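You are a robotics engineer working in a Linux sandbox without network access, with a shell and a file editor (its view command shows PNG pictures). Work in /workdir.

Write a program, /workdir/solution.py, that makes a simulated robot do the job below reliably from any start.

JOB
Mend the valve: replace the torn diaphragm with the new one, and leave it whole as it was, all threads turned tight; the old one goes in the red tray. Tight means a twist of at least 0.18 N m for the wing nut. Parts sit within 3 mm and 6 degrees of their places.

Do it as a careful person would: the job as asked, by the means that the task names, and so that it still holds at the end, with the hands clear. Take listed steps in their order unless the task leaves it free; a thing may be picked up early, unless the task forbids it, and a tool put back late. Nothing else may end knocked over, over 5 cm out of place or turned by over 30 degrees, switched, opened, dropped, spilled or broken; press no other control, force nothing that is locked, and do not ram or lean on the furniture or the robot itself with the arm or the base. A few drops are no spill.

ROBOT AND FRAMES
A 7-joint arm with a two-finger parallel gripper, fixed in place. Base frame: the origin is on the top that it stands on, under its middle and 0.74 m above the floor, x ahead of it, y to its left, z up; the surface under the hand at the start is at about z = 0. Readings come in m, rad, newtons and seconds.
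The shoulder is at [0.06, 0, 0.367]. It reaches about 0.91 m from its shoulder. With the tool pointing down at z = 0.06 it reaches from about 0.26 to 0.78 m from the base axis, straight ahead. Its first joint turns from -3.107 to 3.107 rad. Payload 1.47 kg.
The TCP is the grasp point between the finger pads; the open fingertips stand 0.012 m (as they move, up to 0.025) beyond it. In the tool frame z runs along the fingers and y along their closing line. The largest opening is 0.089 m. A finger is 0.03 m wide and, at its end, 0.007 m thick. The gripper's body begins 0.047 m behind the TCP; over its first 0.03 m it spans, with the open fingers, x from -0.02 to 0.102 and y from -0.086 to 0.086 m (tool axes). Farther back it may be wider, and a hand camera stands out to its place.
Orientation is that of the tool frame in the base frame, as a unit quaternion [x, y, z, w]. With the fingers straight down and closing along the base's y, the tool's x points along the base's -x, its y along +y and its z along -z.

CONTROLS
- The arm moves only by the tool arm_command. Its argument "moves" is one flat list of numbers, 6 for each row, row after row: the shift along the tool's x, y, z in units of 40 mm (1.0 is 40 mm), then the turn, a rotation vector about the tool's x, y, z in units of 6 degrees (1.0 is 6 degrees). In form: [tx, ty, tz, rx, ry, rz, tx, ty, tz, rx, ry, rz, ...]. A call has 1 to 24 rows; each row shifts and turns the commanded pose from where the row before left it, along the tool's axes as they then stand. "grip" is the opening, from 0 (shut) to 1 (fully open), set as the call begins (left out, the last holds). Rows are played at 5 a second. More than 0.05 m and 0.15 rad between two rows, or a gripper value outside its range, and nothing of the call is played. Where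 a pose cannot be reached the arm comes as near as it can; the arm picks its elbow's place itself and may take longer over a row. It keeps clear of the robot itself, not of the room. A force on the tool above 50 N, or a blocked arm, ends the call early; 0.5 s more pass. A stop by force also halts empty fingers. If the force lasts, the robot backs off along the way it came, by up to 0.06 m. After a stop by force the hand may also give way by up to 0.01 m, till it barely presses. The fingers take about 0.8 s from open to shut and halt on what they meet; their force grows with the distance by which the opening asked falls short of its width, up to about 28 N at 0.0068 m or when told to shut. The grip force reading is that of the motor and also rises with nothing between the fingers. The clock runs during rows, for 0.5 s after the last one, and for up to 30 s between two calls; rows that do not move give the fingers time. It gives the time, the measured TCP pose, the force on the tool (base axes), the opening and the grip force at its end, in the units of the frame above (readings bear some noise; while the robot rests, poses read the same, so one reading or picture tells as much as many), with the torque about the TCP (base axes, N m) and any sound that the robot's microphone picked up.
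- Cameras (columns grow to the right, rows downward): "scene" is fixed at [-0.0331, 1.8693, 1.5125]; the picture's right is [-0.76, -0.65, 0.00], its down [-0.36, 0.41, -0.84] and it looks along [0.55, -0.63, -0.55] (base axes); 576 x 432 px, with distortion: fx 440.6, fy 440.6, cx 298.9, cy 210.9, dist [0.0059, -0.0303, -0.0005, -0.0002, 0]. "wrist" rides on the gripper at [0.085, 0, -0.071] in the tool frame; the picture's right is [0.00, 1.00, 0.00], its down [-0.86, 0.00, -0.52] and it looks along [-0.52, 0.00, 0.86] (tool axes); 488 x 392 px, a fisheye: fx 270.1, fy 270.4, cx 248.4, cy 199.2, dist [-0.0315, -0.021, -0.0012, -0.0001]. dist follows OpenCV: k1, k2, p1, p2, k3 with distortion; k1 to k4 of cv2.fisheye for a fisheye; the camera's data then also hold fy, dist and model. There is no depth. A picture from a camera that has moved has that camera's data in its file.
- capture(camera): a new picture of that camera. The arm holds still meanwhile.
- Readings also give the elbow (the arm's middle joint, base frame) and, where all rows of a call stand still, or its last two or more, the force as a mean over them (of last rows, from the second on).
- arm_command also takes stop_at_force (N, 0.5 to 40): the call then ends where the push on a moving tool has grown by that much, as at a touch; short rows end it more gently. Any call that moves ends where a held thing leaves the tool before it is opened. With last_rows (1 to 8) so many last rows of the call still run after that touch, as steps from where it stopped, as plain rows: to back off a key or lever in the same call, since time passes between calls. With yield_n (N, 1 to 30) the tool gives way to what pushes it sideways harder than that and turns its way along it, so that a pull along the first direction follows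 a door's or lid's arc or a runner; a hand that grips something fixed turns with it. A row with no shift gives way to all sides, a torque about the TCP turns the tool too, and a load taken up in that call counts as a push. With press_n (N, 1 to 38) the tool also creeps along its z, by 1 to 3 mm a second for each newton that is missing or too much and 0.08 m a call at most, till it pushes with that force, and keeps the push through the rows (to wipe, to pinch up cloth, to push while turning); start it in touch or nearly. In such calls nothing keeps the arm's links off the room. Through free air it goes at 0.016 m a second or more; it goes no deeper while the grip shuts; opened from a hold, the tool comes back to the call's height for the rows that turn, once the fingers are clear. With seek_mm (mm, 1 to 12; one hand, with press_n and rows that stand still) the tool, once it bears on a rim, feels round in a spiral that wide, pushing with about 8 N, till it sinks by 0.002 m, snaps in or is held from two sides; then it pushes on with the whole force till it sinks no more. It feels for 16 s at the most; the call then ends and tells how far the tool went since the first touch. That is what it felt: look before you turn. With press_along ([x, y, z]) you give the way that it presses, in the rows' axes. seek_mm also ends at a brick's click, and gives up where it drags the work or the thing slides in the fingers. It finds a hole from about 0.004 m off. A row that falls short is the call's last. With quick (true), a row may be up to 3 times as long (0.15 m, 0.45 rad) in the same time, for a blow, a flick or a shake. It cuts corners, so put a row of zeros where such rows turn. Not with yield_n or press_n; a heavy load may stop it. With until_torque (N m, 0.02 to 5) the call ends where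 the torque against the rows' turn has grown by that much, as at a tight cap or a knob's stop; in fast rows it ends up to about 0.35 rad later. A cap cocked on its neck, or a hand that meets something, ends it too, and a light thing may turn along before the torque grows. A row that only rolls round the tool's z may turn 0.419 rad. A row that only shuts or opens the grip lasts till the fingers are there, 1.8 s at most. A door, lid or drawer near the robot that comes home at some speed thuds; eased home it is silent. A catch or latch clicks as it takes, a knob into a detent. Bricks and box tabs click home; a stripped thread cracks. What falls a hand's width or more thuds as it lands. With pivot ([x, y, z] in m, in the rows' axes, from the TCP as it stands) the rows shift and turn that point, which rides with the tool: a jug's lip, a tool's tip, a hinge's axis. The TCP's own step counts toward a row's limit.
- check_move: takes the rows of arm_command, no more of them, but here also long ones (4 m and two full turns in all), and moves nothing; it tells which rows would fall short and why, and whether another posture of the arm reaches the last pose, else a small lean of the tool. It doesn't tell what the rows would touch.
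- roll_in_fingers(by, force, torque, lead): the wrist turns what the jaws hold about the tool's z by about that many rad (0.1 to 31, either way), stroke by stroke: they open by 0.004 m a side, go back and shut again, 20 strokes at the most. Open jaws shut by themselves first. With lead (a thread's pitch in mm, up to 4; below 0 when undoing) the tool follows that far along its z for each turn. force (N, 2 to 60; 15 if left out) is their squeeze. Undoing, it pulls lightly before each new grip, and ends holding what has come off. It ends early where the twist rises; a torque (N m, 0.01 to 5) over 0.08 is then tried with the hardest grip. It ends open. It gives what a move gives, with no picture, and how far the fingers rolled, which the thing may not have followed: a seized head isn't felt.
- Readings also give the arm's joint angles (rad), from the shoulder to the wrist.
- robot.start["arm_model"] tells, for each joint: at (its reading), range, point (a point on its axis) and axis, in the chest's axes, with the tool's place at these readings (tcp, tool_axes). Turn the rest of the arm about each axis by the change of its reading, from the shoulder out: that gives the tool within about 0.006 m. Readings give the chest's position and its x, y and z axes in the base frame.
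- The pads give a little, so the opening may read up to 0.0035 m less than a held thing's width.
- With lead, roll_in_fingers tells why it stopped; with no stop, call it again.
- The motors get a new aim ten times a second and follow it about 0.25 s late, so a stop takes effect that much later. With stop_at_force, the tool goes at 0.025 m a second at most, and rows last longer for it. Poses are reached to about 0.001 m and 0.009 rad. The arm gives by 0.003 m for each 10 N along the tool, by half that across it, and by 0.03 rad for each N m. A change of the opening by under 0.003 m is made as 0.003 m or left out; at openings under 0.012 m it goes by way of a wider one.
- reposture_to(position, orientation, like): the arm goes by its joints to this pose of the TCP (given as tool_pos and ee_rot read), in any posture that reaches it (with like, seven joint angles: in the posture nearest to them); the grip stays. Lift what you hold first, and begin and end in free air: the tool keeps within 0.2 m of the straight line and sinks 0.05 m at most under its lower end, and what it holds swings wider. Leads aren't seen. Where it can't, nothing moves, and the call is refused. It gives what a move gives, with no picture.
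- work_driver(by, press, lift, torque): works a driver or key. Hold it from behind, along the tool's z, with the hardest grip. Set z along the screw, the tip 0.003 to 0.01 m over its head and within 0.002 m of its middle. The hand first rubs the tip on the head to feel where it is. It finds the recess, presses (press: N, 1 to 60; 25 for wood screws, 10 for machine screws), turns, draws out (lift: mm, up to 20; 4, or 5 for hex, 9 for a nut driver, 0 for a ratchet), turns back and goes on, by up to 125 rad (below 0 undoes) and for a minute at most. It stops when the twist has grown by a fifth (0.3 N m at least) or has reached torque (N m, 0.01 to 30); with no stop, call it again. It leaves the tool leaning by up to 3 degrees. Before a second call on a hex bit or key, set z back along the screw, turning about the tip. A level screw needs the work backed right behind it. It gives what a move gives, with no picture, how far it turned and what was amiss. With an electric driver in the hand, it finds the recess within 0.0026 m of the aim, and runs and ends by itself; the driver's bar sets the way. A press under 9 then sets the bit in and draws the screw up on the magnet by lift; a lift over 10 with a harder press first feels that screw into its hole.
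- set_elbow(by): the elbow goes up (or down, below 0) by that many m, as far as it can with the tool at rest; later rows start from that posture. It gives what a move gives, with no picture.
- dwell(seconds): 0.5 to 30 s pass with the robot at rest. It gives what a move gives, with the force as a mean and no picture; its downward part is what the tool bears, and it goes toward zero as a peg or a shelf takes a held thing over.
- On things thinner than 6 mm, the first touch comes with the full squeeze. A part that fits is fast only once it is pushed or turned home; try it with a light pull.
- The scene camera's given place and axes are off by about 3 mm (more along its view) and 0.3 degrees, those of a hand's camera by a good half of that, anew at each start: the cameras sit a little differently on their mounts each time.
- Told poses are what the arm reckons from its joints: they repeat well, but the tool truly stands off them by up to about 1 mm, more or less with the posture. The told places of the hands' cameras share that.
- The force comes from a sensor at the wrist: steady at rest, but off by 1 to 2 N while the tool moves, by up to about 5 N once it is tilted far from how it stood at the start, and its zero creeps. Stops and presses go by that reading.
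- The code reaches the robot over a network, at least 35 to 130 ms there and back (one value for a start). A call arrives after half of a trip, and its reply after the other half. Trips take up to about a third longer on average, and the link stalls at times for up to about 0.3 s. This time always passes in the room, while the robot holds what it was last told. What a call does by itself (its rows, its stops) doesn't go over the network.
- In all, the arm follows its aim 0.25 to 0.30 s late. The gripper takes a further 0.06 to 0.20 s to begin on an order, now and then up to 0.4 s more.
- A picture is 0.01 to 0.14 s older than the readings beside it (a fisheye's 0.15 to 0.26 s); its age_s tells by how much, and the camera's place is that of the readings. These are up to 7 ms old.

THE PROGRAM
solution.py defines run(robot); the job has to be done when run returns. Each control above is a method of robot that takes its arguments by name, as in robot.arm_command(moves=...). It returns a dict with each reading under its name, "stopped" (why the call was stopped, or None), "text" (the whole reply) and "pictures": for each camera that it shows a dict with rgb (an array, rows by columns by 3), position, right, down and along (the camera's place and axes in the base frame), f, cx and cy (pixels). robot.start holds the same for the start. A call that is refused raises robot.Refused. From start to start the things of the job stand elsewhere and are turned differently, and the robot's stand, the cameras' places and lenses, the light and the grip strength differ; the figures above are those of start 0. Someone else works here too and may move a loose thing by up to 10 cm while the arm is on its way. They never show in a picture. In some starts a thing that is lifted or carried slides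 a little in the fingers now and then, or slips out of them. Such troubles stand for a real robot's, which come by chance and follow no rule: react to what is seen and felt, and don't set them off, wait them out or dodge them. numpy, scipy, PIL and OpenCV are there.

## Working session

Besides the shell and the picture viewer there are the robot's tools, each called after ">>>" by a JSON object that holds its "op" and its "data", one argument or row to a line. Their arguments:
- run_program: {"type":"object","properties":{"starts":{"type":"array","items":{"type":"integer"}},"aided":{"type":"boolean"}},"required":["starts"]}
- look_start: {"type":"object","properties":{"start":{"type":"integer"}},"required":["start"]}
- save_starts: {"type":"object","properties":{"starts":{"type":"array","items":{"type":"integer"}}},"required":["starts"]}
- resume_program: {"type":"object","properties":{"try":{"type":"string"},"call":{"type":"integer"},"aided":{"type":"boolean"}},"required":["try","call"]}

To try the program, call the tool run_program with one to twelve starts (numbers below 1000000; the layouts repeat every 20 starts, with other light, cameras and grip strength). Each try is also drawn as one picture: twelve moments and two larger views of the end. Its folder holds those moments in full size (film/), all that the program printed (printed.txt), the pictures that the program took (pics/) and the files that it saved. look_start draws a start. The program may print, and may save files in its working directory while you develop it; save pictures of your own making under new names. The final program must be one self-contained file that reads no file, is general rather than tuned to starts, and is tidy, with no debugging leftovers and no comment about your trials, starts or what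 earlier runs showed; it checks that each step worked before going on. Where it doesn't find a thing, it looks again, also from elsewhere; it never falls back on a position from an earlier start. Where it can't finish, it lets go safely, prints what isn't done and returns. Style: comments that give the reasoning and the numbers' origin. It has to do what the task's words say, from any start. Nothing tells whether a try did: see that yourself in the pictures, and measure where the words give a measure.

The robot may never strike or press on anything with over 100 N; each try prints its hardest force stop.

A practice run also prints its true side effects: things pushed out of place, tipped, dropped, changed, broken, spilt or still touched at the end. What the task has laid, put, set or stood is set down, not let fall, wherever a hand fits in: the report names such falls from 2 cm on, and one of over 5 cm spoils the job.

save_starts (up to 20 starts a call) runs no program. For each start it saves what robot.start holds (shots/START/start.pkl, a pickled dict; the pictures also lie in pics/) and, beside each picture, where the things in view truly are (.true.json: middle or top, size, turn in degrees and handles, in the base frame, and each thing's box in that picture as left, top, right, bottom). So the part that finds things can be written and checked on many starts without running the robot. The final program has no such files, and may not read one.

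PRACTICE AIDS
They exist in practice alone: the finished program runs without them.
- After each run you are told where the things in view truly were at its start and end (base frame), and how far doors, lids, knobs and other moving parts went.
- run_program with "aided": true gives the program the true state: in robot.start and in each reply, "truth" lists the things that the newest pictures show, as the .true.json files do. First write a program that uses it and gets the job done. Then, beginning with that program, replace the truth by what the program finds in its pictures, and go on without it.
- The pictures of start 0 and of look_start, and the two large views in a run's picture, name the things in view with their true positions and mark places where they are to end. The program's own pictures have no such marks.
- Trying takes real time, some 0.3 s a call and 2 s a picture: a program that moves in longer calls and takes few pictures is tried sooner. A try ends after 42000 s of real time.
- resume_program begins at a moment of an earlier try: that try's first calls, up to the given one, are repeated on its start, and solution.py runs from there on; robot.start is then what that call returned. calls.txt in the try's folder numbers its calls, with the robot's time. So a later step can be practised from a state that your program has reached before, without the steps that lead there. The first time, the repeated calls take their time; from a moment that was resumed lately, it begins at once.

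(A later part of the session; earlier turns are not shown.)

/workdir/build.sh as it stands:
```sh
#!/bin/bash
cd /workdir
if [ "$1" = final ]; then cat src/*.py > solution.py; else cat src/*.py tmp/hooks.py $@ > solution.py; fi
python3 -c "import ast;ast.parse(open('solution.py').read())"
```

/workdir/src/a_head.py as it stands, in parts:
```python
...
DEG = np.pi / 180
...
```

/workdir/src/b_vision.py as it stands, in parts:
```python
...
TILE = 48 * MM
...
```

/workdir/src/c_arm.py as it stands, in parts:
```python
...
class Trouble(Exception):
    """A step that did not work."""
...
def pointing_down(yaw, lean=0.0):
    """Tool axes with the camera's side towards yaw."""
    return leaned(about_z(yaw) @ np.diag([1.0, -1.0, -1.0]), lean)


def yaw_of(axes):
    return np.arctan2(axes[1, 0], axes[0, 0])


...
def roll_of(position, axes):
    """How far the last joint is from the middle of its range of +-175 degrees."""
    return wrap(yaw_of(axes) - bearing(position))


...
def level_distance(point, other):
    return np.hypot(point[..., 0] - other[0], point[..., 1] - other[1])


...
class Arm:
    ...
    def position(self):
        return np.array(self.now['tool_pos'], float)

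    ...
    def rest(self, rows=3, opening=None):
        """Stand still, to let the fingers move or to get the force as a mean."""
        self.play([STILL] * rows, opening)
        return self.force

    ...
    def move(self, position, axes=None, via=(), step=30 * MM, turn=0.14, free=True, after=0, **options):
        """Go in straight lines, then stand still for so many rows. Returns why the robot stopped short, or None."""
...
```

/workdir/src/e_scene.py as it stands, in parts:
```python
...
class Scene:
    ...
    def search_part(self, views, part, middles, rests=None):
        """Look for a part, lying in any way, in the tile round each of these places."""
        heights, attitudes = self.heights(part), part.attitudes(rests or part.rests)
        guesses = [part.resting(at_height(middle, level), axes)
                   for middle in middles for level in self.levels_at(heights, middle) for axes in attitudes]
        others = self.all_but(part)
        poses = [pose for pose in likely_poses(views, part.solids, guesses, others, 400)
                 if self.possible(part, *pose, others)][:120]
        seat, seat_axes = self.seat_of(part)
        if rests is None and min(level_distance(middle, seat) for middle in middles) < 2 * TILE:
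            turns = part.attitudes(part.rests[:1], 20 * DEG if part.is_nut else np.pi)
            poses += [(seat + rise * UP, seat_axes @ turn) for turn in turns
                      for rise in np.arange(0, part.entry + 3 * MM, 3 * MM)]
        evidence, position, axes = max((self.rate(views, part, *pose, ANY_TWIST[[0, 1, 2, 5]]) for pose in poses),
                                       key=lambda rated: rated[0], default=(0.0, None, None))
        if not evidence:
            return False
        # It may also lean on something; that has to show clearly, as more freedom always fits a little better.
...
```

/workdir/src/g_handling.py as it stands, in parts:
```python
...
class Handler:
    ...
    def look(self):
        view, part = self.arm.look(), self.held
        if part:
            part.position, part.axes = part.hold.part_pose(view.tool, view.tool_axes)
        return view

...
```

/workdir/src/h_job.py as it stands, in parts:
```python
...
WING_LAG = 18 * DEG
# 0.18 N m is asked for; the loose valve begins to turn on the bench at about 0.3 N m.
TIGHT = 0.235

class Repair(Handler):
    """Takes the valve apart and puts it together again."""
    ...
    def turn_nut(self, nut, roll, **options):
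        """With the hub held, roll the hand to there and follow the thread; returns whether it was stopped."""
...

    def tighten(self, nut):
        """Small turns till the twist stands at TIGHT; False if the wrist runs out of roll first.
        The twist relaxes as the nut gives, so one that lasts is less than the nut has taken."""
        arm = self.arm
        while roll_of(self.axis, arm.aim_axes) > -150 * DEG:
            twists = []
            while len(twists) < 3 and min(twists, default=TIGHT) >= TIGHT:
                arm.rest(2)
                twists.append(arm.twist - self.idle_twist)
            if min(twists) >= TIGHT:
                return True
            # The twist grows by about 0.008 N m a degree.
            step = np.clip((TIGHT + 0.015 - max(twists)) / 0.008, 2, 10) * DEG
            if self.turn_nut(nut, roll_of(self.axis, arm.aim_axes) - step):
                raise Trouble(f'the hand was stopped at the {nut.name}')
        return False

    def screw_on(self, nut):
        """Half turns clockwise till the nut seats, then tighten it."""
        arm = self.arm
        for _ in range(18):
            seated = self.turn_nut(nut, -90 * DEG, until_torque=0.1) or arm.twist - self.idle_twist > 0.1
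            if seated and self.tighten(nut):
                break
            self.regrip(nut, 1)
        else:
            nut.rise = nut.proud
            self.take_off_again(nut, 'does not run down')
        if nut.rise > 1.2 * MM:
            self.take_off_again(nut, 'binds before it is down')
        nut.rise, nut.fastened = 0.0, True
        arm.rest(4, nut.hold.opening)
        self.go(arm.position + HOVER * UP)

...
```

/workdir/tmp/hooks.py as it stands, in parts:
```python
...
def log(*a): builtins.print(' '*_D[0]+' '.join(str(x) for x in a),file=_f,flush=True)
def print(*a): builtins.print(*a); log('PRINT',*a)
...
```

```bash
cd /workdir && cat runs/022_start1/log.txt | cut -c1-400
```

```text
['stopped', 'text', 'time_s', 'tool_pos', 'ee_rot', 'force', 'mean force', 'moment', 'finger_gap', 'grip_force', 'joint angles', 'elbow', "joints allow a turn about the tool's z of", 'chest position', 'chest axes', 'truth', 'pictures', 'arm_model']
cmd 69.3 yaw 69.2 0.01 -0.01 -0.03 -0.02 F [-0.7 -0.4  0.9] gap 12.0 grip 27.9
cmd 66.3 yaw 66.1 -0.04 -0.07 -0.05 -0.05 F [-2.6 -1.7  1.1] gap 12.0 grip 27.5
cmd 63.3 yaw 63.3 0.04 0.01 0.00 -0.05 F [-3.1  1.8  2. ] gap 11.6 grip 27.5
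cmd 60.3 yaw 60.7 0.08 0.03 0.00 -0.03 F [-3.3  2.   1.8] gap 11.6 grip 28.2
cmd 57.3 yaw 57.2 0.09 0.04 -0.04 0.02 F [-2.9  2.1  1.9] gap 11.6 grip 27.8
cmd 54.3 yaw 54.6 0.09 0.04 0.03 0.01 F [-3.5  2.   1.8] gap 11.6 grip 27.6
cmd 51.3 yaw 51.6 0.09 0.06 0.01 0.06 F [-3.4  2.   2. ] gap 11.6 grip 27.8
cmd 48.3 yaw 48.5 0.13 0.03 0.04 0.08 F [-3.3  2.3  1.8] gap 11.6 grip 28.2
cmd 45.3 yaw 45.5 0.10 0.09 0.09 -0.01 F [-3.   1.9  1.7] gap 11.6 grip 27.4
cmd 42.3 yaw 42.5 0.11 0.07 0.08 0.04 F [-3.4  2.6  1.6] gap 11.6 grip 27.5
cmd 39.3 yaw 39.7 0.22 0.04 0.07 0.05 F [-3.2  2.5  1.6] gap 11.6 grip 28.1
cmd 36.3 yaw 36.4 0.25 0.19 0.14 0.12 F [-3.3  2.2  1.5] gap 11.6 grip 27.7
cmd 33.3 yaw 33.4 0.25 0.18 0.17 0.13 F [-3.1  2.4  1.4] gap 12.0 grip 27.9
cmd 30.3 yaw 30.6 0.31 0.16 0.19 0.20 F [-3.2  2.7  1.5] gap 12.0 grip 28.4
cmd 27.3 yaw 27.8 0.25 0.17 0.15 0.17 F [-3.4  2.   1.4] gap 12.0 grip 27.5
cmd 24.3 yaw 24.7 0.33 0.23 0.08 0.05 F [-3.3  2.6  1.6] gap 12.0 grip 28.0
cmd 21.3 yaw 21.6 0.30 0.22 0.22 0.13 F [-3.1  2.7  1.5] gap 12.0 grip 28.1
cmd 18.3 yaw 19.0 0.31 0.28 0.24 0.19 F [-3.4  2.2  1.5] gap 12.0 grip 28.1
cmd 15.3 yaw 15.5 0.41 0.27 0.15 0.20 F [-3.2  2.4  1.6] gap 12.0 grip 27.6
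time_s: 1075.0
tool_pos: [0.4353, -0.1183, 0.1015]
ee_rot: [0.991, 0.135, -0.002, -0.002]
force: [-2.8, 2.3, 0.5]
mean force: [-3.19, 2.41, 1.59]
moment: [0.14, -0.15, 0.2]
finger_gap: 0.012
grip_force: 27.6
joint angles: [-0.705, 0.262, 0.363, 2.519, -0.237, 0.393, -0.403]
elbow: [0.166, -0.066, 0.637]
joints allow a turn about the tool's z of: [4.363, -3.316]
chest position: [-0.0, -0.0001, 0.3669]
chest axes: [[1.0, 0.0, 0.0], [0.0, 1.0, 0.0], [0.0, 0.0, 1.0]]
time_s: 1077.5
tool_pos: [0.4353, -0.1184, 0.1015]
ee_rot: [0.991, 0.135, -0.001, -0.002]
force: [-3.5, 2.8, 2.3]
mean force: [-3.11, 2.46, 1.56]
moment: [-0.09, 0.17, 0.17]
finger_gap: 0.012
grip_force: 28.1
joint angles: [-0.707, 0.262, 0.365, 2.519, -0.236, 0.393, -0.405]
elbow: [0.166, -0.066, 0.637]
chest position: [-0.0, -0.0001, 0.3669]
chest axes: [[1.0, 0.0, 0.0], [0.0, 1.0, 0.0], [0.0, 0.0, 1.0]]
[('fill valve body', -175.0), ('wing nut', -143.0), ('wing nut', 157.0)]
cmd 18.3 yaw 18.1 -0.13 -0.06 -0.06 F [-0.1  0.7  1.2] gap 11.6 grip 27.9
cmd 21.3 yaw 21.3 -0.22 -0.09 -0.09 F [-0.6  0.3  1. ] gap 12.0 grip 28.0
cmd 24.3 yaw 24.0 -0.19 -0.12 -0.09 F [-0.6 -0.5  0.9] gap 12.0 grip 28.2
cmd 27.3 yaw 27.1 -0.15 -0.10 -0.05 F [-0.4  0.2  1. ] gap 12.0 grip 28.4
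[('fill valve body', -175.0), ('wing nut', -142.0), ('wing nut', 157.0)]
cmd 30.3 yaw 30.0 -0.15 -0.07 -0.10 F [-1.1 -0.2  1. ] gap 12.4 grip 28.4
cmd 33.3 yaw 33.2 -0.13 -0.08 -0.02 F [-0.1  0.3  0.9] gap 12.4 grip 27.9
cmd 36.3 yaw 36.1 -0.10 -0.03 -0.02 F [-1.  -0.3  0.8] gap 12.4 grip 27.9
cmd 39.3 yaw 39.2 -0.11 -0.03 -0.03 F [-0.3  0.8  0.9] gap 12.4 grip 28.3
[('fill valve body', -175.0), ('wing nut', -141.0), ('wing nut', 157.0)]
cmd 42.3 yaw 42.5 -0.10 -0.04 -0.04 F [-1.  -0.5  1. ] gap 12.4 grip 28.0
cmd 45.3 yaw 45.2 -0.06 -0.03 -0.01 F [-2.4  2.1  1.7] gap 12.4 grip 27.7
cmd 48.3 yaw 48.3 -0.03 0.02 0.02 F [-1.9  2.8  1.9] gap 12.0 grip 27.7
cmd 51.3 yaw 51.4 -0.04 0.03 0.01 F [-1.1 -0.7  0.9] gap 12.0 grip 28.5
[('fill valve body', -175.0), ('wing nut', -141.0), ('wing nut', 157.0)]
cmd 54.3 yaw 54.3 -0.02 0.03 0.08 F [-0.3  0.1  1.1] gap 12.0 grip 28.0
cmd 57.3 yaw 57.1 -0.10 -0.02 0.01 F [-2.7  2.2  1.9] gap 11.6 grip 28.2
cmd 60.3 yaw 60.2 -0.28 -0.06 -0.17 F [-1.  -0.3  1. ] gap 11.6 grip 28.1
cmd 63.3 yaw 62.9 -0.36 -0.20 -0.17 F [-0.5 -0.3  1. ] gap 12.0 grip 28.3
[('fill valve body', -175.0), ('wing nut', -138.0), ('wing nut', 157.0)]
cmd 66.3 yaw 66.2 -0.34 -0.10 -0.08 F [-0.5  0.2  1.1] gap 12.0 grip 28.2
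cmd 69.3 yaw 69.1 -0.22 -0.19 -0.07 F [-0.4  0.2  1.1] gap 12.0 grip 27.7
cmd 72.3 yaw 72.0 -0.26 -0.05 -0.14 F [-0.3 -0.2  1.1] gap 12.0 grip 28.2
cmd 75.3 yaw 74.9 -0.28 -0.10 -0.18 F [-0.4  0.   1. ] gap 11.6 grip 27.6
[('fill valve body', -175.0), ('wing nut', -126.0), ('wing nut', 157.0)]
cmd 78.3 yaw 78.1 -0.18 -0.17 -0.12 F [-0.2 -0.   1.1] gap 11.6 grip 27.6
cmd 81.3 yaw 81.0 -0.13 -0.11 -0.01 F [-0.5  0.1  1.2] gap 11.6 grip 27.8
cmd 84.3 yaw 84.2 -0.19 -0.04 -0.11 F [-0.2  0.1  1.3] gap 11.6 grip 28.1
cmd 87.3 yaw 87.0 -0.07 -0.16 -0.08 F [-0.3 -0.1  1.2] gap 11.6 grip 27.6
[('fill valve body', -175.0), ('wing nut', -113.0), ('wing nut', 157.0)]
cmd 90.3 yaw 90.2 -0.16 -0.06 -0.09 F [-0.4 -0.2  1.1] gap 11.6 grip 27.7
cmd 93.3 yaw 93.3 -0.11 -0.09 -0.04 F [-0.5 -0.   1. ] gap 11.6 grip 28.0
cmd 96.3 yaw 96.3 -0.09 -0.09 -0.01 F [-0.3  0.1  1.2] gap 11.6 grip 28.3
cmd 99.3 yaw 99.1 -0.10 0.00 -0.03 F [-0.4 -0.1  1.2] gap 11.6 grip 28.1
[('fill valve body', -175.0), ('wing nut', -101.0), ('wing nut', 157.0)]
cmd 102.3 yaw 102.0 -0.03 -0.02 -0.02 F [-0.4 -0.2  1.4] gap 11.6 grip 28.0
cmd 105.3 yaw 105.3 -0.06 -0.06 -0.01 F [-0.5  0.1  1.1] gap 11.6 grip 28.0
cmd 108.3 yaw 108.1 -0.05 -0.05 0.01 F [-0.5  0.2  1.1] gap 11.6 grip 27.9
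cmd 111.3 yaw 111.2 -0.06 -0.03 -0.02 F [-0.4  0.   1. ] gap 11.6 grip 28.3
[('fill valve body', -175.0), ('wing nut', -89.0), ('wing nut', 157.0)]
END cpu 1
```

```bash
cd /workdir && cat > tmp/x_torque.py <<'EOF'
def _run(robot):
    job=Repair(robot); arm=job.arm
    p=arm.position.copy(); yaw=yaw_of(arm.axes)
    def step(d,rests=3):
        nonlocal yaw
        yaw+=d*DEG
        arm.move(p,pointing_down(yaw),free=False); ms=[arm.twist]; f=arm.force
        for _ in range(rests): arm.rest(2); ms.append(arm.twist)
        log('cmd %.1f yaw %.1f'%(np.degrees(yaw),np.degrees(yaw_of(arm.axes))),' '.join('%.2f'%m for m in ms),'F',arm.force,'gap %.1f'%(arm.gap*1000),'grip',arm.now['grip_force'])
    def tr():
        v=job.look(); log([ (t['name'],t['yaw'],t['centre']) for t in arm.now['truth'] if 'nut' in t['name'] or 'body' in t['name']])
    for _ in range(24):
        step(3,0)
        if _%4==3: tr()
    for _ in range(60):
        step(-3,0)
        if _%4==3: tr()
EOF
./build.sh tmp/x_torque.py
```

```text
(no output)
```

>>> {"op": "resume_program", "data": {
  "try": "021_start1",
  "call": 69,
  "aided": true
}}

```text
start 1: the program ran to its end; ended at 232 s after 105 calls; force stops 0; side effects: fv nut1 is still touched; picture: runs/023_start1/film.png
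truly, at the start (base frame, m): fill valve body middle [0.393, -0.123, 0.043], turned -175.0 degrees; new diaphragm middle [0.219, -0.113, 0.013], turned -150.0 degrees; valve bonnet middle [0.393, -0.123, 0.079], turned -175.0 degrees; clamp bracket middle [0.393, -0.123, 0.072], turned -175.0 degrees; solenoid coil middle [0.393, -0.118, 0.09], turned -175.0 degrees; wing nut middle [0.436, -0.119, 0.083], turned -175.0 degrees; wing nut middle [0.351, -0.127, 0.083], turned -175.0 degrees; coil cap middle [0.393, -0.123, 0.112], turned -175.0 degrees; scrap top [0.19, -0.315, 0.004], turned 180.0 degrees; white spares tray middle [0.219, -0.113, 0.006], turned -150.0 degrees
truly, at the end (base frame, m): fill valve body middle [0.393, -0.123, 0.043], turned -175.0 degrees; new diaphragm middle [0.219, -0.113, 0.013], turned -150.0 degrees; valve bonnet middle [0.393, -0.123, 0.079], turned -175.0 degrees; clamp bracket middle [0.393, -0.123, 0.072], turned -175.0 degrees; solenoid coil middle [0.365, 0.052, 0.015], turned -80.0 degrees; wing nut middle [0.436, -0.119, 0.083], turned -175.0 degrees; wing nut middle [0.35, -0.126, 0.083], turned 120.0 degrees; coil cap middle [0.537, -0.074, 0.006], turned -99.0 degrees; scrap top [0.19, -0.315, 0.004], turned 180.0 degrees; white spares tray middle [0.219, -0.113, 0.006], turned -150.0 degrees; red tray middle [0.19, -0.315, 0.013], turned 180.0 degrees; grey work tray middle [0.68, -0.26, 0.008], turned 180.0 degrees; valve leaflet middle [0.442, -0.533, 0.133], turned -179.0 degrees; teal t-shirt middle [0.047, -0.004, -0.15], its own corners (two of the hem, then the upper outer ends) [[0.08, 0.006, -0.172], [0.054, 0.014, -0.18], [-0.006, 0.086, -0.18], [0.068, -0.105, -0.179]], the middle of its top edge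 [0.003, -0.018, -0.179], 21% lying open; white washing tub middle [0.048, -0.005, -0.15], turned -4.0 degrees
```

```bash
cd /workdir && cat runs/023_start1/log.txt | cut -c1-200
```

```text
cmd 7.2 yaw 7.2 -0.05 F [-0.1  0.   0.6] gap 12.4 grip 27.9
cmd 10.2 yaw 10.2 -0.07 F [-0.5  0.1  0.6] gap 12.4 grip 27.8
cmd 13.2 yaw 13.3 -0.03 F [ 0.1 -0.2  0. ] gap 12.4 grip 27.8
cmd 16.2 yaw 16.2 -0.02 F [-0.3  0.1  0.2] gap 12.0 grip 27.9
[('fill valve body', -175.0, [0.393, -0.123, 0.043]), ('wing nut', -175.0, [0.436, -0.119, 0.083]), ('wing nut', -175.0, [0.351, -0.127, 0.083])]
cmd 19.2 yaw 19.1 -0.02 F [0.1 0.  0.3] gap 12.0 grip 27.5
cmd 22.2 yaw 22.4 0.02 F [-0.1  0.   0.1] gap 12.0 grip 27.7
cmd 25.2 yaw 24.8 -0.14 F [-0.6  0.5  0.7] gap 11.6 grip 27.7
cmd 28.2 yaw 28.1 -0.10 F [0.2 0.3 0.3] gap 11.6 grip 27.9
[('fill valve body', -175.0, [0.393, -0.123, 0.043]), ('wing nut', -175.0, [0.436, -0.119, 0.083]), ('wing nut', -170.0, [0.351, -0.127, 0.083])]
cmd 31.2 yaw 31.1 -0.08 F [-0.3  0.2  0.7] gap 11.6 grip 28.2
cmd 34.2 yaw 34.2 -0.07 F [ 0.2 -0.1  0.2] gap 11.6 grip 28.1
cmd 37.2 yaw 37.2 -0.08 F [-0.1  0.1  0.4] gap 11.6 grip 27.9
cmd 40.2 yaw 40.4 -0.05 F [ 0.  -0.3  0.2] gap 11.6 grip 27.5
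[('fill valve body', -175.0, [0.393, -0.123, 0.043]), ('wing nut', -175.0, [0.436, -0.119, 0.083]), ('wing nut', -158.0, [0.351, -0.127, 0.083])]
cmd 43.2 yaw 43.2 -0.05 F [0.5 0.1 0. ] gap 11.6 grip 27.9
cmd 46.2 yaw 46.1 -0.02 F [ 0.  -0.1  0.4] gap 11.6 grip 27.5
cmd 49.2 yaw 49.3 -0.01 F [-0.1  0.1  0.4] gap 11.6 grip 27.8
cmd 52.2 yaw 52.5 -0.03 F [0.1 0.1 0.1] gap 11.6 grip 28.2
[('fill valve body', -175.0, [0.393, -0.123, 0.043]), ('wing nut', -175.0, [0.436, -0.119, 0.083]), ('wing nut', -146.0, [0.351, -0.127, 0.083])]
cmd 55.2 yaw 55.0 -0.02 F [0.  0.  0.4] gap 11.6 grip 27.8
cmd 58.2 yaw 58.3 -0.01 F [ 0.  -0.1  0.4] gap 11.6 grip 27.7
cmd 61.2 yaw 61.2 -0.03 F [ 0.1 -0.2  0.3] gap 11.6 grip 28.0
cmd 64.2 yaw 64.2 -0.03 F [0.  0.2 0.1] gap 11.6 grip 28.5
[('fill valve body', -175.0, [0.393, -0.123, 0.043]), ('wing nut', -175.0, [0.436, -0.119, 0.083]), ('wing nut', -134.0, [0.351, -0.127, 0.083])]
cmd 67.2 yaw 67.2 -0.02 F [-0.2  0.   0.4] gap 11.6 grip 27.7
cmd 70.2 yaw 70.3 -0.02 F [-0.1 -0.1  0.3] gap 11.6 grip 27.9
cmd 73.2 yaw 73.1 -0.02 F [-0.1  0.1  0.1] gap 11.6 grip 28.2
cmd 76.2 yaw 76.4 -0.03 F [-0.3  0.1  0.5] gap 11.6 grip 28.0
[('fill valve body', -175.0, [0.393, -0.123, 0.043]), ('wing nut', -175.0, [0.436, -0.119, 0.083]), ('wing nut', -122.0, [0.351, -0.127, 0.083])]
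cmd 73.2 yaw 73.5 0.03 F [-0.2  0.1  0.2] gap 11.6 grip 27.4
cmd 70.2 yaw 70.5 -0.01 F [ 0.9 -0.2  0.2] gap 11.6 grip 27.8
cmd 67.2 yaw 67.3 0.01 F [0.1 0.3 0.2] gap 11.6 grip 28.1
cmd 64.2 yaw 64.5 0.01 F [0.1 0.1 0.2] gap 11.6 grip 27.9
[('fill valve body', -175.0, [0.393, -0.123, 0.043]), ('wing nut', -175.0, [0.436, -0.119, 0.083]), ('wing nut', -134.0, [0.351, -0.127, 0.083])]
cmd 61.2 yaw 61.6 -0.01 F [-0.4  0.2  0.6] gap 11.6 grip 27.6
cmd 58.2 yaw 58.4 0.00 F [-0.1  0.   0.4] gap 11.6 grip 27.2
cmd 55.2 yaw 55.5 0.01 F [-0.1  0.1  0.2] gap 11.6 grip 27.6
cmd 52.2 yaw 52.5 0.01 F [ 0.1 -0.1  0.3] gap 11.6 grip 28.1
[('fill valve body', -175.0, [0.393, -0.123, 0.043]), ('wing nut', -175.0, [0.436, -0.119, 0.083]), ('wing nut', -146.0, [0.351, -0.127, 0.083])]
cmd 49.2 yaw 49.5 0.00 F [-0.4  0.   0.6] gap 11.6 grip 27.5
cmd 46.2 yaw 46.4 -0.02 F [-0.4  0.5  1.1] gap 11.6 grip 28.3
cmd 43.2 yaw 43.6 0.05 F [-0.1  0.1  0.7] gap 11.6 grip 28.6
cmd 40.2 yaw 40.6 0.00 F [0.2 0.1 0.1] gap 11.6 grip 28.2
[('fill valve body', -175.0, [0.393, -0.123, 0.043]), ('wing nut', -175.0, [0.436, -0.119, 0.083]), ('wing nut', -158.0, [0.351, -0.127, 0.083])]
cmd 37.2 yaw 37.4 0.05 F [-0.1  0.2  0.7] gap 11.6 grip 27.8
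cmd 34.2 yaw 34.4 0.08 F [ 0.6 -0.2  0.1] gap 11.6 grip 28.1
cmd 31.2 yaw 31.6 0.10 F [ 0.5 -0.2  0.4] gap 11.6 grip 27.9
cmd 28.2 yaw 28.5 0.14 F [0.5 0.  0.2] gap 11.6 grip 27.5
[('fill valve body', -175.0, [0.393, -0.123, 0.043]), ('wing nut', -175.0, [0.436, -0.119, 0.083]), ('wing nut', -170.0, [0.351, -0.127, 0.083])]
cmd 25.2 yaw 25.7 0.12 F [-0.2  0.2  0.6] gap 11.6 grip 27.8
cmd 22.2 yaw 22.8 0.14 F [ 0.3 -0.2  0.3] gap 11.6 grip 27.4
cmd 19.2 yaw 19.8 0.19 F [ 0.  -0.4  0.4] gap 11.6 grip 28.5
cmd 16.2 yaw 16.9 0.21 F [ 0.5 -0.7  0.3] gap 12.0 grip 28.4
[('fill valve body', -175.0, [0.393, -0.123, 0.043]), ('wing nut', -175.0, [0.436, -0.119, 0.083]), ('wing nut', 179.0, [0.351, -0.127, 0.083])]
cmd 13.2 yaw 13.8 0.17 F [ 0.3 -0.2  0.2] gap 12.0 grip 27.5
cmd 10.2 yaw 10.8 0.17 F [0.1 0.  0.5] gap 12.0 grip 28.0
cmd 7.2 yaw 7.5 0.13 F [0.5 0.  0.3] gap 12.4 grip 27.8
cmd 4.2 yaw 4.5 0.09 F [-0.2 -0.1  0.1] gap 12.4 grip 28.3
[('fill valve body', -175.0, [0.393, -0.123, 0.043]), ('wing nut', -175.0, [0.436, -0.119, 0.083]), ('wing nut', 179.0, [0.351, -0.127, 0.083])]
cmd 1.2 yaw 1.6 0.11 F [0.  0.1 0.6] gap 12.4 grip 27.7
cmd -1.8 yaw -1.4 0.05 F [ 0.1 -0.2  0.3] gap 12.4 grip 27.6
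cmd -4.8 yaw -4.5 0.08 F [ 0.5 -0.4  0.2] gap 12.4 grip 27.9
cmd -7.8 yaw -7.6 0.06 F [ 0.4 -0.2  0.2] gap 12.4 grip 28.2
[('fill valve body', -175.0, [0.393, -0.123, 0.043]), ('wing nut', -175.0, [0.436, -0.119, 0.083]), ('wing nut', 178.0, [0.351, -0.127, 0.083])]
cmd -10.8 yaw -10.6 0.04 F [0.2 0.1 0.4] gap 12.4 grip 28.0
cmd -13.8 yaw -13.4 0.02 F [-0.2  0.3  1.1] gap 12.0 grip 27.9
cmd -16.8 yaw -16.6 0.00 F [0.3 0.1 0.1] gap 12.0 grip 28.3
cmd -19.8 yaw -19.5 0.10 F [-0.6  0.1  1.4] gap 11.6 grip 27.8
[('fill valve body', -175.0, [0.393, -0.123, 0.043]), ('wing nut', -175.0, [0.436, -0.119, 0.083]), ('wing nut', 178.0, [0.351, -0.127, 0.083])]
cmd -22.8 yaw -22.3 0.27 F [ 0.3 -1.   0.5] gap 11.6 grip 28.0
cmd -25.8 yaw -25.1 0.26 F [ 0.  -0.8  0.2] gap 11.6 grip 27.4
cmd -28.8 yaw -28.1 0.30 F [-1.3  0.   1.5] gap 12.0 grip 27.8
cmd -31.8 yaw -31.0 0.28 F [-0.2 -0.1  1.8] gap 12.0 grip 28.0
[('fill valve body', -175.0, [0.393, -0.123, 0.043]), ('wing nut', -175.0, [0.436, -0.119, 0.083]), ('wing nut', 170.0, [0.351, -0.127, 0.083])]
cmd -34.8 yaw -34.0 0.26 F [0.  0.1 0.2] gap 12.0 grip 28.6
cmd -37.8 yaw -36.8 0.32 F [-0.1 -0.3  1.6] gap 12.0 grip 27.9
cmd -40.8 yaw -40.0 0.35 F [-1.7 -0.2  3.8] gap 12.0 grip 27.5
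cmd -43.8 yaw -43.0 0.39 F [ 0.1 -0.8  1.6] gap 12.0 grip 27.8
[('fill valve body', -175.0, [0.393, -0.123, 0.043]), ('wing nut', -175.0, [0.436, -0.119, 0.083]), ('wing nut', 159.0, [0.351, -0.127, 0.083])]
cmd -46.8 yaw -45.8 0.36 F [ 1.5 -1.4  0.2] gap 12.4 grip 27.8
cmd -49.8 yaw -49.0 0.45 F [-1.4 -0.2  1.5] gap 12.4 grip 27.9
cmd -52.8 yaw -51.8 0.48 F [-0.5 -0.1  2.9] gap 12.4 grip 27.9
cmd -55.8 yaw -54.9 0.49 F [-1.3  0.1  3.8] gap 12.4 grip 28.1
[('fill valve body', -175.0, [0.393, -0.123, 0.043]), ('wing nut', -175.0, [0.436, -0.119, 0.083]), ('wing nut', 148.0, [0.351, -0.127, 0.083])]
cmd -58.8 yaw -57.7 0.50 F [-2.2  0.1  3.9] gap 12.4 grip 27.7
cmd -61.8 yaw -60.7 0.60 F [-2.1 -0.5  3.3] gap 12.4 grip 28.4
cmd -64.8 yaw -63.5 0.51 F [-1.1 -0.6  3. ] gap 12.8 grip 27.9
cmd -67.8 yaw -66.6 0.60 F [-1.8 -0.3  4.1] gap 12.8 grip 27.7
[('fill valve body', -175.0, [0.393, -0.123, 0.043]), ('wing nut', -175.0, [0.436, -0.119, 0.083]), ('wing nut', 137.0, [0.35, -0.126, 0.083])]
cmd -70.8 yaw -69.4 0.64 F [-1.1 -0.4  3.4] gap 12.8 grip 27.8
cmd -73.8 yaw -72.8 0.71 F [-0.8 -0.3  0.4] gap 12.8 grip 27.9
cmd -76.8 yaw -75.4 0.55 F [-1.2  0.3  2.4] gap 12.8 grip 28.6
cmd -79.8 yaw -78.6 0.60 F [-0.7 -0.4  0.5] gap 14.4 grip 27.6
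[('fill valve body', -175.0, [0.393, -0.123, 0.043]), ('wing nut', -175.0, [0.436, -0.119, 0.083]), ('wing nut', 127.0, [0.35, -0.126, 0.083])]
cmd -82.8 yaw -81.4 0.64 F [-0.2 -0.4  0.3] gap 14.8 grip 28.0
cmd -85.8 yaw -84.5 0.64 F [-1.6  0.6  0.6] gap 16.0 grip 27.8
cmd -88.8 yaw -87.6 0.65 F [-0.1 -1.   0.4] gap 16.8 grip 28.5
cmd -91.8 yaw -90.3 0.61 F [-0.3 -0.1  0.4] gap 17.6 grip 27.5
[('fill valve body', -175.0, [0.393, -0.123, 0.043]), ('wing nut', -175.0, [0.436, -0.119, 0.083]), ('wing nut', 123.0, [0.35, -0.126, 0.083])]
cmd -94.8 yaw -93.5 0.60 F [ 0.5 -0.3  0.4] gap 18.4 grip 27.7
cmd -97.8 yaw -96.5 0.59 F [-1.6  1.4  0.6] gap 19.2 grip 27.9
cmd -100.8 yaw -99.7 0.56 F [-2.4  1.   1.1] gap 20.0 grip 27.7
cmd -103.8 yaw -102.5 0.57 F [-1.  -0.2  0.4] gap 20.8 grip 27.7
[('fill valve body', -175.0, [0.393, -0.123, 0.043]), ('wing nut', -175.0, [0.436, -0.119, 0.083]), ('wing nut', 120.0, [0.35, -0.126, 0.083])]
END cpu 1
```

```bash
cd /workdir && python3 - <<'EOF'
import re
def sub(f,a,b):
    s=open(f).read(); assert s.count(a)==1,(f,a,s.count(a)); open(f,'w').write(s.replace(a,b))
sub('src/h_job.py','''# 0.18 N m is asked for; the loose valve begins to turn on the bench at about 0.3 N m.
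TIGHT = 0.235''','''# 0.18 N m is asked for. The margin is three times the scatter of a mean of three readings;
# much more would turn the loose valve on the bench.
TIGHT = 0.25''')
s=open('src/h_job.py').read()
a=s.index('    def tighten('); b=s.index('    def screw_on(')
s=s[:a]+'''    def tighten(self, nut):
        """Turn by 5 degrees, or about 0.04 N m, at a time till the nut is tight; False if the wrist runs out
        of roll first. The twist is read right after each step, as it relaxes at rest."""
        arm, twists = self.arm, [0.0] * 3
        while np.mean(twists[-3:]) < TIGHT:
            roll = roll_of(self.axis, arm.aim_axes) - 5 * DEG
            if roll < -155 * DEG:
                return False
            if self.turn_nut(nut, roll):
                raise Trouble(f'the hand was stopped at the {nut.name}')
            twists.append(arm.twist - self.idle_twist)
        return True

'''+s[b:]
open('src/h_job.py','w').write(s)
sub('src/e_scene.py','''        if rests is None and min(level_distance(middle, seat) for middle in middles) < 2 * TILE:''',
'''        if rests is None and any(level_distance(middle, seat) < 2 * TILE for middle in middles):''')
EOF
cat > tmp/sum.py <<'EOF'
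import sys,glob,re
for r in sorted(sum([glob.glob('/workdir/runs/%s*'%a) for a in sys.argv[1:]],[])):
    L=open(r+'/log.txt').read().split('\n'); print('==',r.split('/')[-1],L[-2][:80] if len(L)>1 else '')
    for i,l in enumerate(L):
        s=l.strip()
        show=('PRINT' in s and 'mended' not in s) or (s.startswith('!') and not re.search(r'torque grew|it sank|None (pop|snap)',s)) or 'search_part' in s and 'new diaphragm' not in s or re.match(r'(valve|part) p\d+ .*False',s) or s.startswith('hold pinch') or 'check_seat' in s and '->  valve' not in s
        m=re.match(r'valve p\d+ True \[ *(\S+) +(\S+) *\] (\S+) agree (\S+)',s)
        if m and (max(abs(float(m[1])),abs(float(m[2])))>2.5 or abs(float(m[3]))>1.5 or float(m[4])<.55): show=True
        m=re.match(r'part p\d+ .* True \[ *(\S+) +(\S+) *\] (\S+) agree (\S+)',s)
        if m and (max(abs(float(m[1])),abs(float(m[2])))>3 or float(m[4])<.52): show=True
        if show: print('  ',s[:190])
EOF
./build.sh; python3 tmp/sum.py 021
```

```text
== 021_start0 
   ! c359 702.4 stopped in row 8: the held thing left the tool; the commanded pose is now the measured one
   PRINT Setback: the bracket has slipped out of the fingers.
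   if scene.search_part(views, part, near) or scene.search_part(views, part, tiles_round(station, 0.11)):
   File "solution.py", line 955, in search_part
== 021_start1 END cpu 62
   ! c39 76.1 stopped in row 6: the held thing left the tool; the commanded pose is now the measured one
   PRINT Setback: the coil has slipped out of the fingers.
   c50 p14 search_part(coil:lost) -> True at [ 393.6 -123.1   74.9] tilt 0 TRUE-est [-0.1  0.2  0.1] tilt 0/0 yaw -1 cpu 31.4
   hold pinch 0 offset [12.5 -0.  30. ] opening 35 righting -28
```

>>> {"op": "run_program", "data": {
  "starts": [0,2,4,7,14,18],
  "aided": true
}}

```text
start 0: the program ran to its end; ended at 1438 s after 685 calls; force stops 0; side effects: none; picture: runs/024_start0/film.png
truly, at the start (base frame, m): fill valve body middle [0.546, -0.027, 0.043], turned 138.0 degrees; new diaphragm middle [0.331, -0.037, 0.013], turned 180.0 degrees; valve bonnet middle [0.546, -0.027, 0.079], turned 138.0 degrees; clamp bracket middle [0.546, -0.027, 0.072], turned 138.0 degrees; solenoid coil middle [0.549, -0.024, 0.09], turned 138.0 degrees; wing nut middle [0.578, -0.056, 0.083], turned 138.0 degrees; wing nut middle [0.514, 0.001, 0.083], turned 138.0 degrees; coil cap middle [0.546, -0.027, 0.112], turned 138.0 degrees; scrap top [0.29, -0.215, 0.004], turned 180.0 degrees; white spares tray middle [0.331, -0.037, 0.006], turned 180.0 degrees
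truly, at the end (base frame, m): fill valve body middle [0.545, -0.028, 0.043], turned 138.0 degrees; valve bonnet middle [0.546, -0.028, 0.079], turned 142.0 degrees; clamp bracket middle [0.546, -0.028, 0.072], turned 138.0 degrees; solenoid coil middle [0.549, -0.025, 0.09], turned 137.0 degrees; wing nut middle [0.577, -0.057, 0.083], turned 61.0 degrees; wing nut middle [0.513, 0.001, 0.083], turned -125.0 degrees; coil cap middle [0.546, -0.028, 0.112], turned 135.0 degrees; torn diaphragm middle [0.325, -0.187, 0.013], turned 55.0 degrees; scrap top [0.29, -0.214, 0.004], turned -180.0 degrees; red tray middle [0.29, -0.214, 0.013], turned -180.0 degrees; white spares tray middle [0.332, -0.037, 0.006], turned 180.0 degrees; valve leaflet middle [0.53, -0.43, 0.133], turned 180.0 degrees
Setback: the coil has slipped out of the fingers.
Setback: the bracket has slipped out of the fingers.
Setback: the new diaphragm is not where it was.
The valve is mended.

start 2: the program ran to its end; ended at 1274 s after 621 calls; force stops 0; side effects: none; picture: runs/024_start2/film.png
truly, at the start (base frame, m): fill valve body middle [0.435, -0.013, 0.043], turned -173.0 degrees; new diaphragm middle [0.277, 0.0, 0.013], turned 178.0 degrees; valve bonnet middle [0.435, -0.013, 0.079], turned -173.0 degrees; clamp bracket middle [0.435, -0.013, 0.072], turned -173.0 degrees; solenoid coil middle [0.435, -0.008, 0.09], turned -173.0 degrees; wing nut middle [0.478, -0.007, 0.083], turned -173.0 degrees; wing nut middle [0.393, -0.018, 0.083], turned -173.0 degrees; coil cap middle [0.435, -0.013, 0.112], turned -173.0 degrees; scrap top [0.24, -0.165, 0.004], turned 180.0 degrees; white spares tray middle [0.277, 0.0, 0.006], turned 178.0 degrees
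truly, at the end (base frame, m): fill valve body middle [0.435, -0.013, 0.043], turned -173.0 degrees; valve bonnet middle [0.435, -0.013, 0.079], turned -178.0 degrees; clamp bracket middle [0.436, -0.013, 0.072], turned -173.0 degrees; solenoid coil middle [0.434, -0.007, 0.09], turned -173.0 degrees; wing nut middle [0.477, -0.007, 0.083], turned -102.0 degrees; wing nut middle [0.392, -0.018, 0.083], turned -116.0 degrees; coil cap middle [0.435, -0.013, 0.112], turned -176.0 degrees; torn diaphragm middle [0.273, -0.149, 0.013], turned -139.0 degrees; scrap top [0.24, -0.165, 0.004], turned 180.0 degrees; red tray middle [0.24, -0.165, 0.013], turned 180.0 degrees; white spares tray middle [0.277, 0.0, 0.006], turned 178.0 degrees; valve leaflet middle [0.48, -0.38, 0.133], turned 180.0 degrees
Setback: the second wing nut has shifted in the fingers.
The valve is mended.

start 4: the program ran to its end; ended at 1377 s after 675 calls; force stops 0; side effects: none; picture: runs/024_start4/film.png
truly, at the start (base frame, m): fill valve body middle [0.46, -0.109, 0.043], turned 142.0 degrees; new diaphragm middle [0.276, -0.034, 0.013], turned -168.0 degrees; valve bonnet middle [0.46, -0.109, 0.079], turned 142.0 degrees; clamp bracket middle [0.46, -0.109, 0.072], turned 142.0 degrees; solenoid coil middle [0.463, -0.105, 0.09], turned 142.0 degrees; wing nut middle [0.494, -0.135, 0.083], turned 142.0 degrees; wing nut middle [0.426, -0.083, 0.083], turned 142.0 degrees; coil cap middle [0.46, -0.109, 0.112], turned 142.0 degrees; scrap top [0.24, -0.215, 0.004], turned 180.0 degrees; white spares tray middle [0.276, -0.034, 0.006], turned -168.0 degrees
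truly, at the end (base frame, m): fill valve body middle [0.458, -0.109, 0.043], turned 143.0 degrees; valve bonnet middle [0.458, -0.109, 0.079], turned 148.0 degrees; clamp bracket middle [0.458, -0.108, 0.072], turned 142.0 degrees; solenoid coil middle [0.461, -0.104, 0.09], turned 143.0 degrees; wing nut middle [0.492, -0.135, 0.083], turned -134.0 degrees; wing nut middle [0.424, -0.083, 0.083], turned -122.0 degrees; coil cap middle [0.458, -0.109, 0.112], turned 137.0 degrees; torn diaphragm middle [0.27, -0.191, 0.013], turned 49.0 degrees; scrap top [0.24, -0.215, 0.004], turned -180.0 degrees; red tray middle [0.24, -0.215, 0.013], turned -180.0 degrees; white spares tray middle [0.276, -0.034, 0.006], turned -168.0 degrees; valve leaflet middle [0.503, -0.431, 0.133], turned -179.0 degrees
The valve is mended.

start 7: the program ran to its end; ended at 1445 s after 723 calls; force stops 0; side effects: none; picture: runs/024_start7/film.png
truly, at the start (base frame, m): fill valve body middle [0.355, -0.064, 0.043], turned -121.0 degrees; new diaphragm middle [0.187, -0.079, 0.013], turned 175.0 degrees; valve bonnet middle [0.355, -0.064, 0.079], turned -121.0 degrees; clamp bracket middle [0.355, -0.064, 0.072], turned -121.0 degrees; solenoid coil middle [0.351, -0.062, 0.09], turned -121.0 degrees; wing nut middle [0.377, -0.027, 0.083], turned -121.0 degrees; wing nut middle [0.333, -0.101, 0.083], turned -121.0 degrees; coil cap middle [0.355, -0.064, 0.112], turned -121.0 degrees; scrap top [0.14, -0.265, 0.004], turned 180.0 degrees; white spares tray middle [0.187, -0.079, 0.006], turned 175.0 degrees; grey work tray middle [0.63, -0.21, 0.008], turned 180.0 degrees
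truly, at the end (base frame, m): fill valve body middle [0.355, -0.062, 0.043], turned -120.0 degrees; valve bonnet middle [0.355, -0.062, 0.079], turned -145.0 degrees; clamp bracket middle [0.355, -0.061, 0.072], turned -120.0 degrees; solenoid coil middle [0.35, -0.059, 0.09], turned -120.0 degrees; wing nut middle [0.333, -0.1, 0.083], turned 43.0 degrees; coil cap middle [0.355, -0.062, 0.112], turned -123.0 degrees; torn diaphragm middle [0.163, -0.241, 0.013], turned -150.0 degrees; scrap top [0.14, -0.265, 0.004], turned 180.0 degrees; red tray middle [0.14, -0.265, 0.013], turned 180.0 degrees; white spares tray middle [0.187, -0.079, 0.006], turned 175.0 degrees; valve leaflet middle [0.406, -0.48, 0.133], turned 178.0 degrees
Setback: the bonnet does not go into its place.
The valve is mended.

start 14: the program ran to its end; ended at 1275 s after 624 calls; force stops 1, the hardest at 50 N; side effects: none; picture: runs/024_start14/film.png
truly, at the start (base frame, m): fill valve body middle [0.357, -0.155, 0.043], turned 130.0 degrees; new diaphragm middle [0.177, -0.127, 0.013], turned 165.0 degrees; clamp bracket middle [0.357, -0.155, 0.072], turned 130.0 degrees; solenoid coil middle [0.361, -0.152, 0.09], turned 130.0 degrees; wing nut middle [0.384, -0.188, 0.083], turned 130.0 degrees; wing nut middle [0.329, -0.122, 0.083], turned 130.0 degrees; coil cap middle [0.357, -0.155, 0.112], turned 130.0 degrees; scrap top [0.14, -0.265, 0.004], turned 180.0 degrees; grey work tray middle [0.649, -0.21, 0.008], turned -180.0 degrees; white spares tray middle [0.177, -0.127, 0.006], turned 165.0 degrees
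truly, at the end (base frame, m): fill valve body middle [0.352, -0.153, 0.043], turned 131.0 degrees; valve bonnet middle [0.352, -0.153, 0.079], turned 134.0 degrees; clamp bracket middle [0.352, -0.152, 0.072], turned 130.0 degrees; solenoid coil middle [0.355, -0.15, 0.09], turned 129.0 degrees; wing nut middle [0.38, -0.185, 0.083], turned -143.0 degrees; wing nut middle [0.324, -0.12, 0.083], turned -132.0 degrees; coil cap middle [0.352, -0.153, 0.112], turned 129.0 degrees; torn diaphragm middle [0.17, -0.237, 0.013], turned 25.0 degrees; scrap top [0.14, -0.265, 0.004], turned 180.0 degrees; red tray middle [0.14, -0.265, 0.013], turned 180.0 degrees; white spares tray middle [0.177, -0.127, 0.006], turned 165.0 degrees; valve leaflet middle [0.385, -0.485, 0.133], turned -179.0 degrees
The valve is mended.

start 18: the program ran to its end; ended at 2436 s after 695 calls; force stops 0; side effects: none; picture: runs/024_start18/film.png
truly, at the start (base frame, m): fill valve body middle [0.362, -0.141, 0.043], turned -166.0 degrees; new diaphragm middle [0.188, -0.149, 0.013], turned -162.0 degrees; valve bonnet middle [0.362, -0.141, 0.079], turned -166.0 degrees; clamp bracket middle [0.362, -0.141, 0.072], turned -166.0 degrees; solenoid coil middle [0.361, -0.136, 0.09], turned -166.0 degrees; wing nut middle [0.404, -0.13, 0.083], turned -166.0 degrees; wing nut middle [0.32, -0.151, 0.083], turned -166.0 degrees; coil cap middle [0.362, -0.141, 0.112], turned -166.0 degrees; scrap top [0.14, -0.315, 0.004], turned 180.0 degrees; red tray middle [0.14, -0.315, 0.013], turned 180.0 degrees; valve leaflet middle [0.417, -0.537, 0.133], turned -180.0 degrees; white spares tray middle [0.188, -0.149, 0.006], turned -162.0 degrees
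truly, at the end (base frame, m): fill valve body middle [0.361, -0.14, 0.043], turned -166.0 degrees; new diaphragm middle [0.369, -0.1, 0.025], turned -9.0 degrees; valve bonnet middle [0.47, -0.012, 0.016], turned 45.0 degrees; clamp bracket middle [0.471, -0.011, 0.016], turned 87.0 degrees; solenoid coil middle [0.372, 0.035, 0.015], turned -84.0 degrees; wing nut middle [0.358, 0.124, 0.008], turned -176.0 degrees; coil cap middle [0.596, 0.056, 0.006], turned -84.0 degrees; torn diaphragm middle [0.178, -0.289, 0.013], turned -159.0 degrees; scrap top [0.141, -0.315, 0.004], turned 180.0 degrees; red tray middle [0.141, -0.315, 0.013], turned 180.0 degrees; white spares tray middle [0.188, -0.149, 0.006], turned -162.0 degrees
Setback: the bracket has shifted in the fingers.
Setback: the hand cannot get at the bracket.
Setback: the bracket is not where it was.
Setback: the hand cannot get at the bracket.
Setback: the hand cannot get at the bracket.
Setback: the hand cannot get at the bracket.
Setback: the hand cannot get at the bracket.
Setback: the bracket is not to be seen.
Setback: the hand cannot get at the bracket.
Setback: the bracket is not to be seen.
Stopped: the bracket cannot be brought to the valve.
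Not done: the bracket is not in its place; the second wing nut is not in its place; the first wing nut is not in its place; the coil is not in its place; the cap is not in its place.
```

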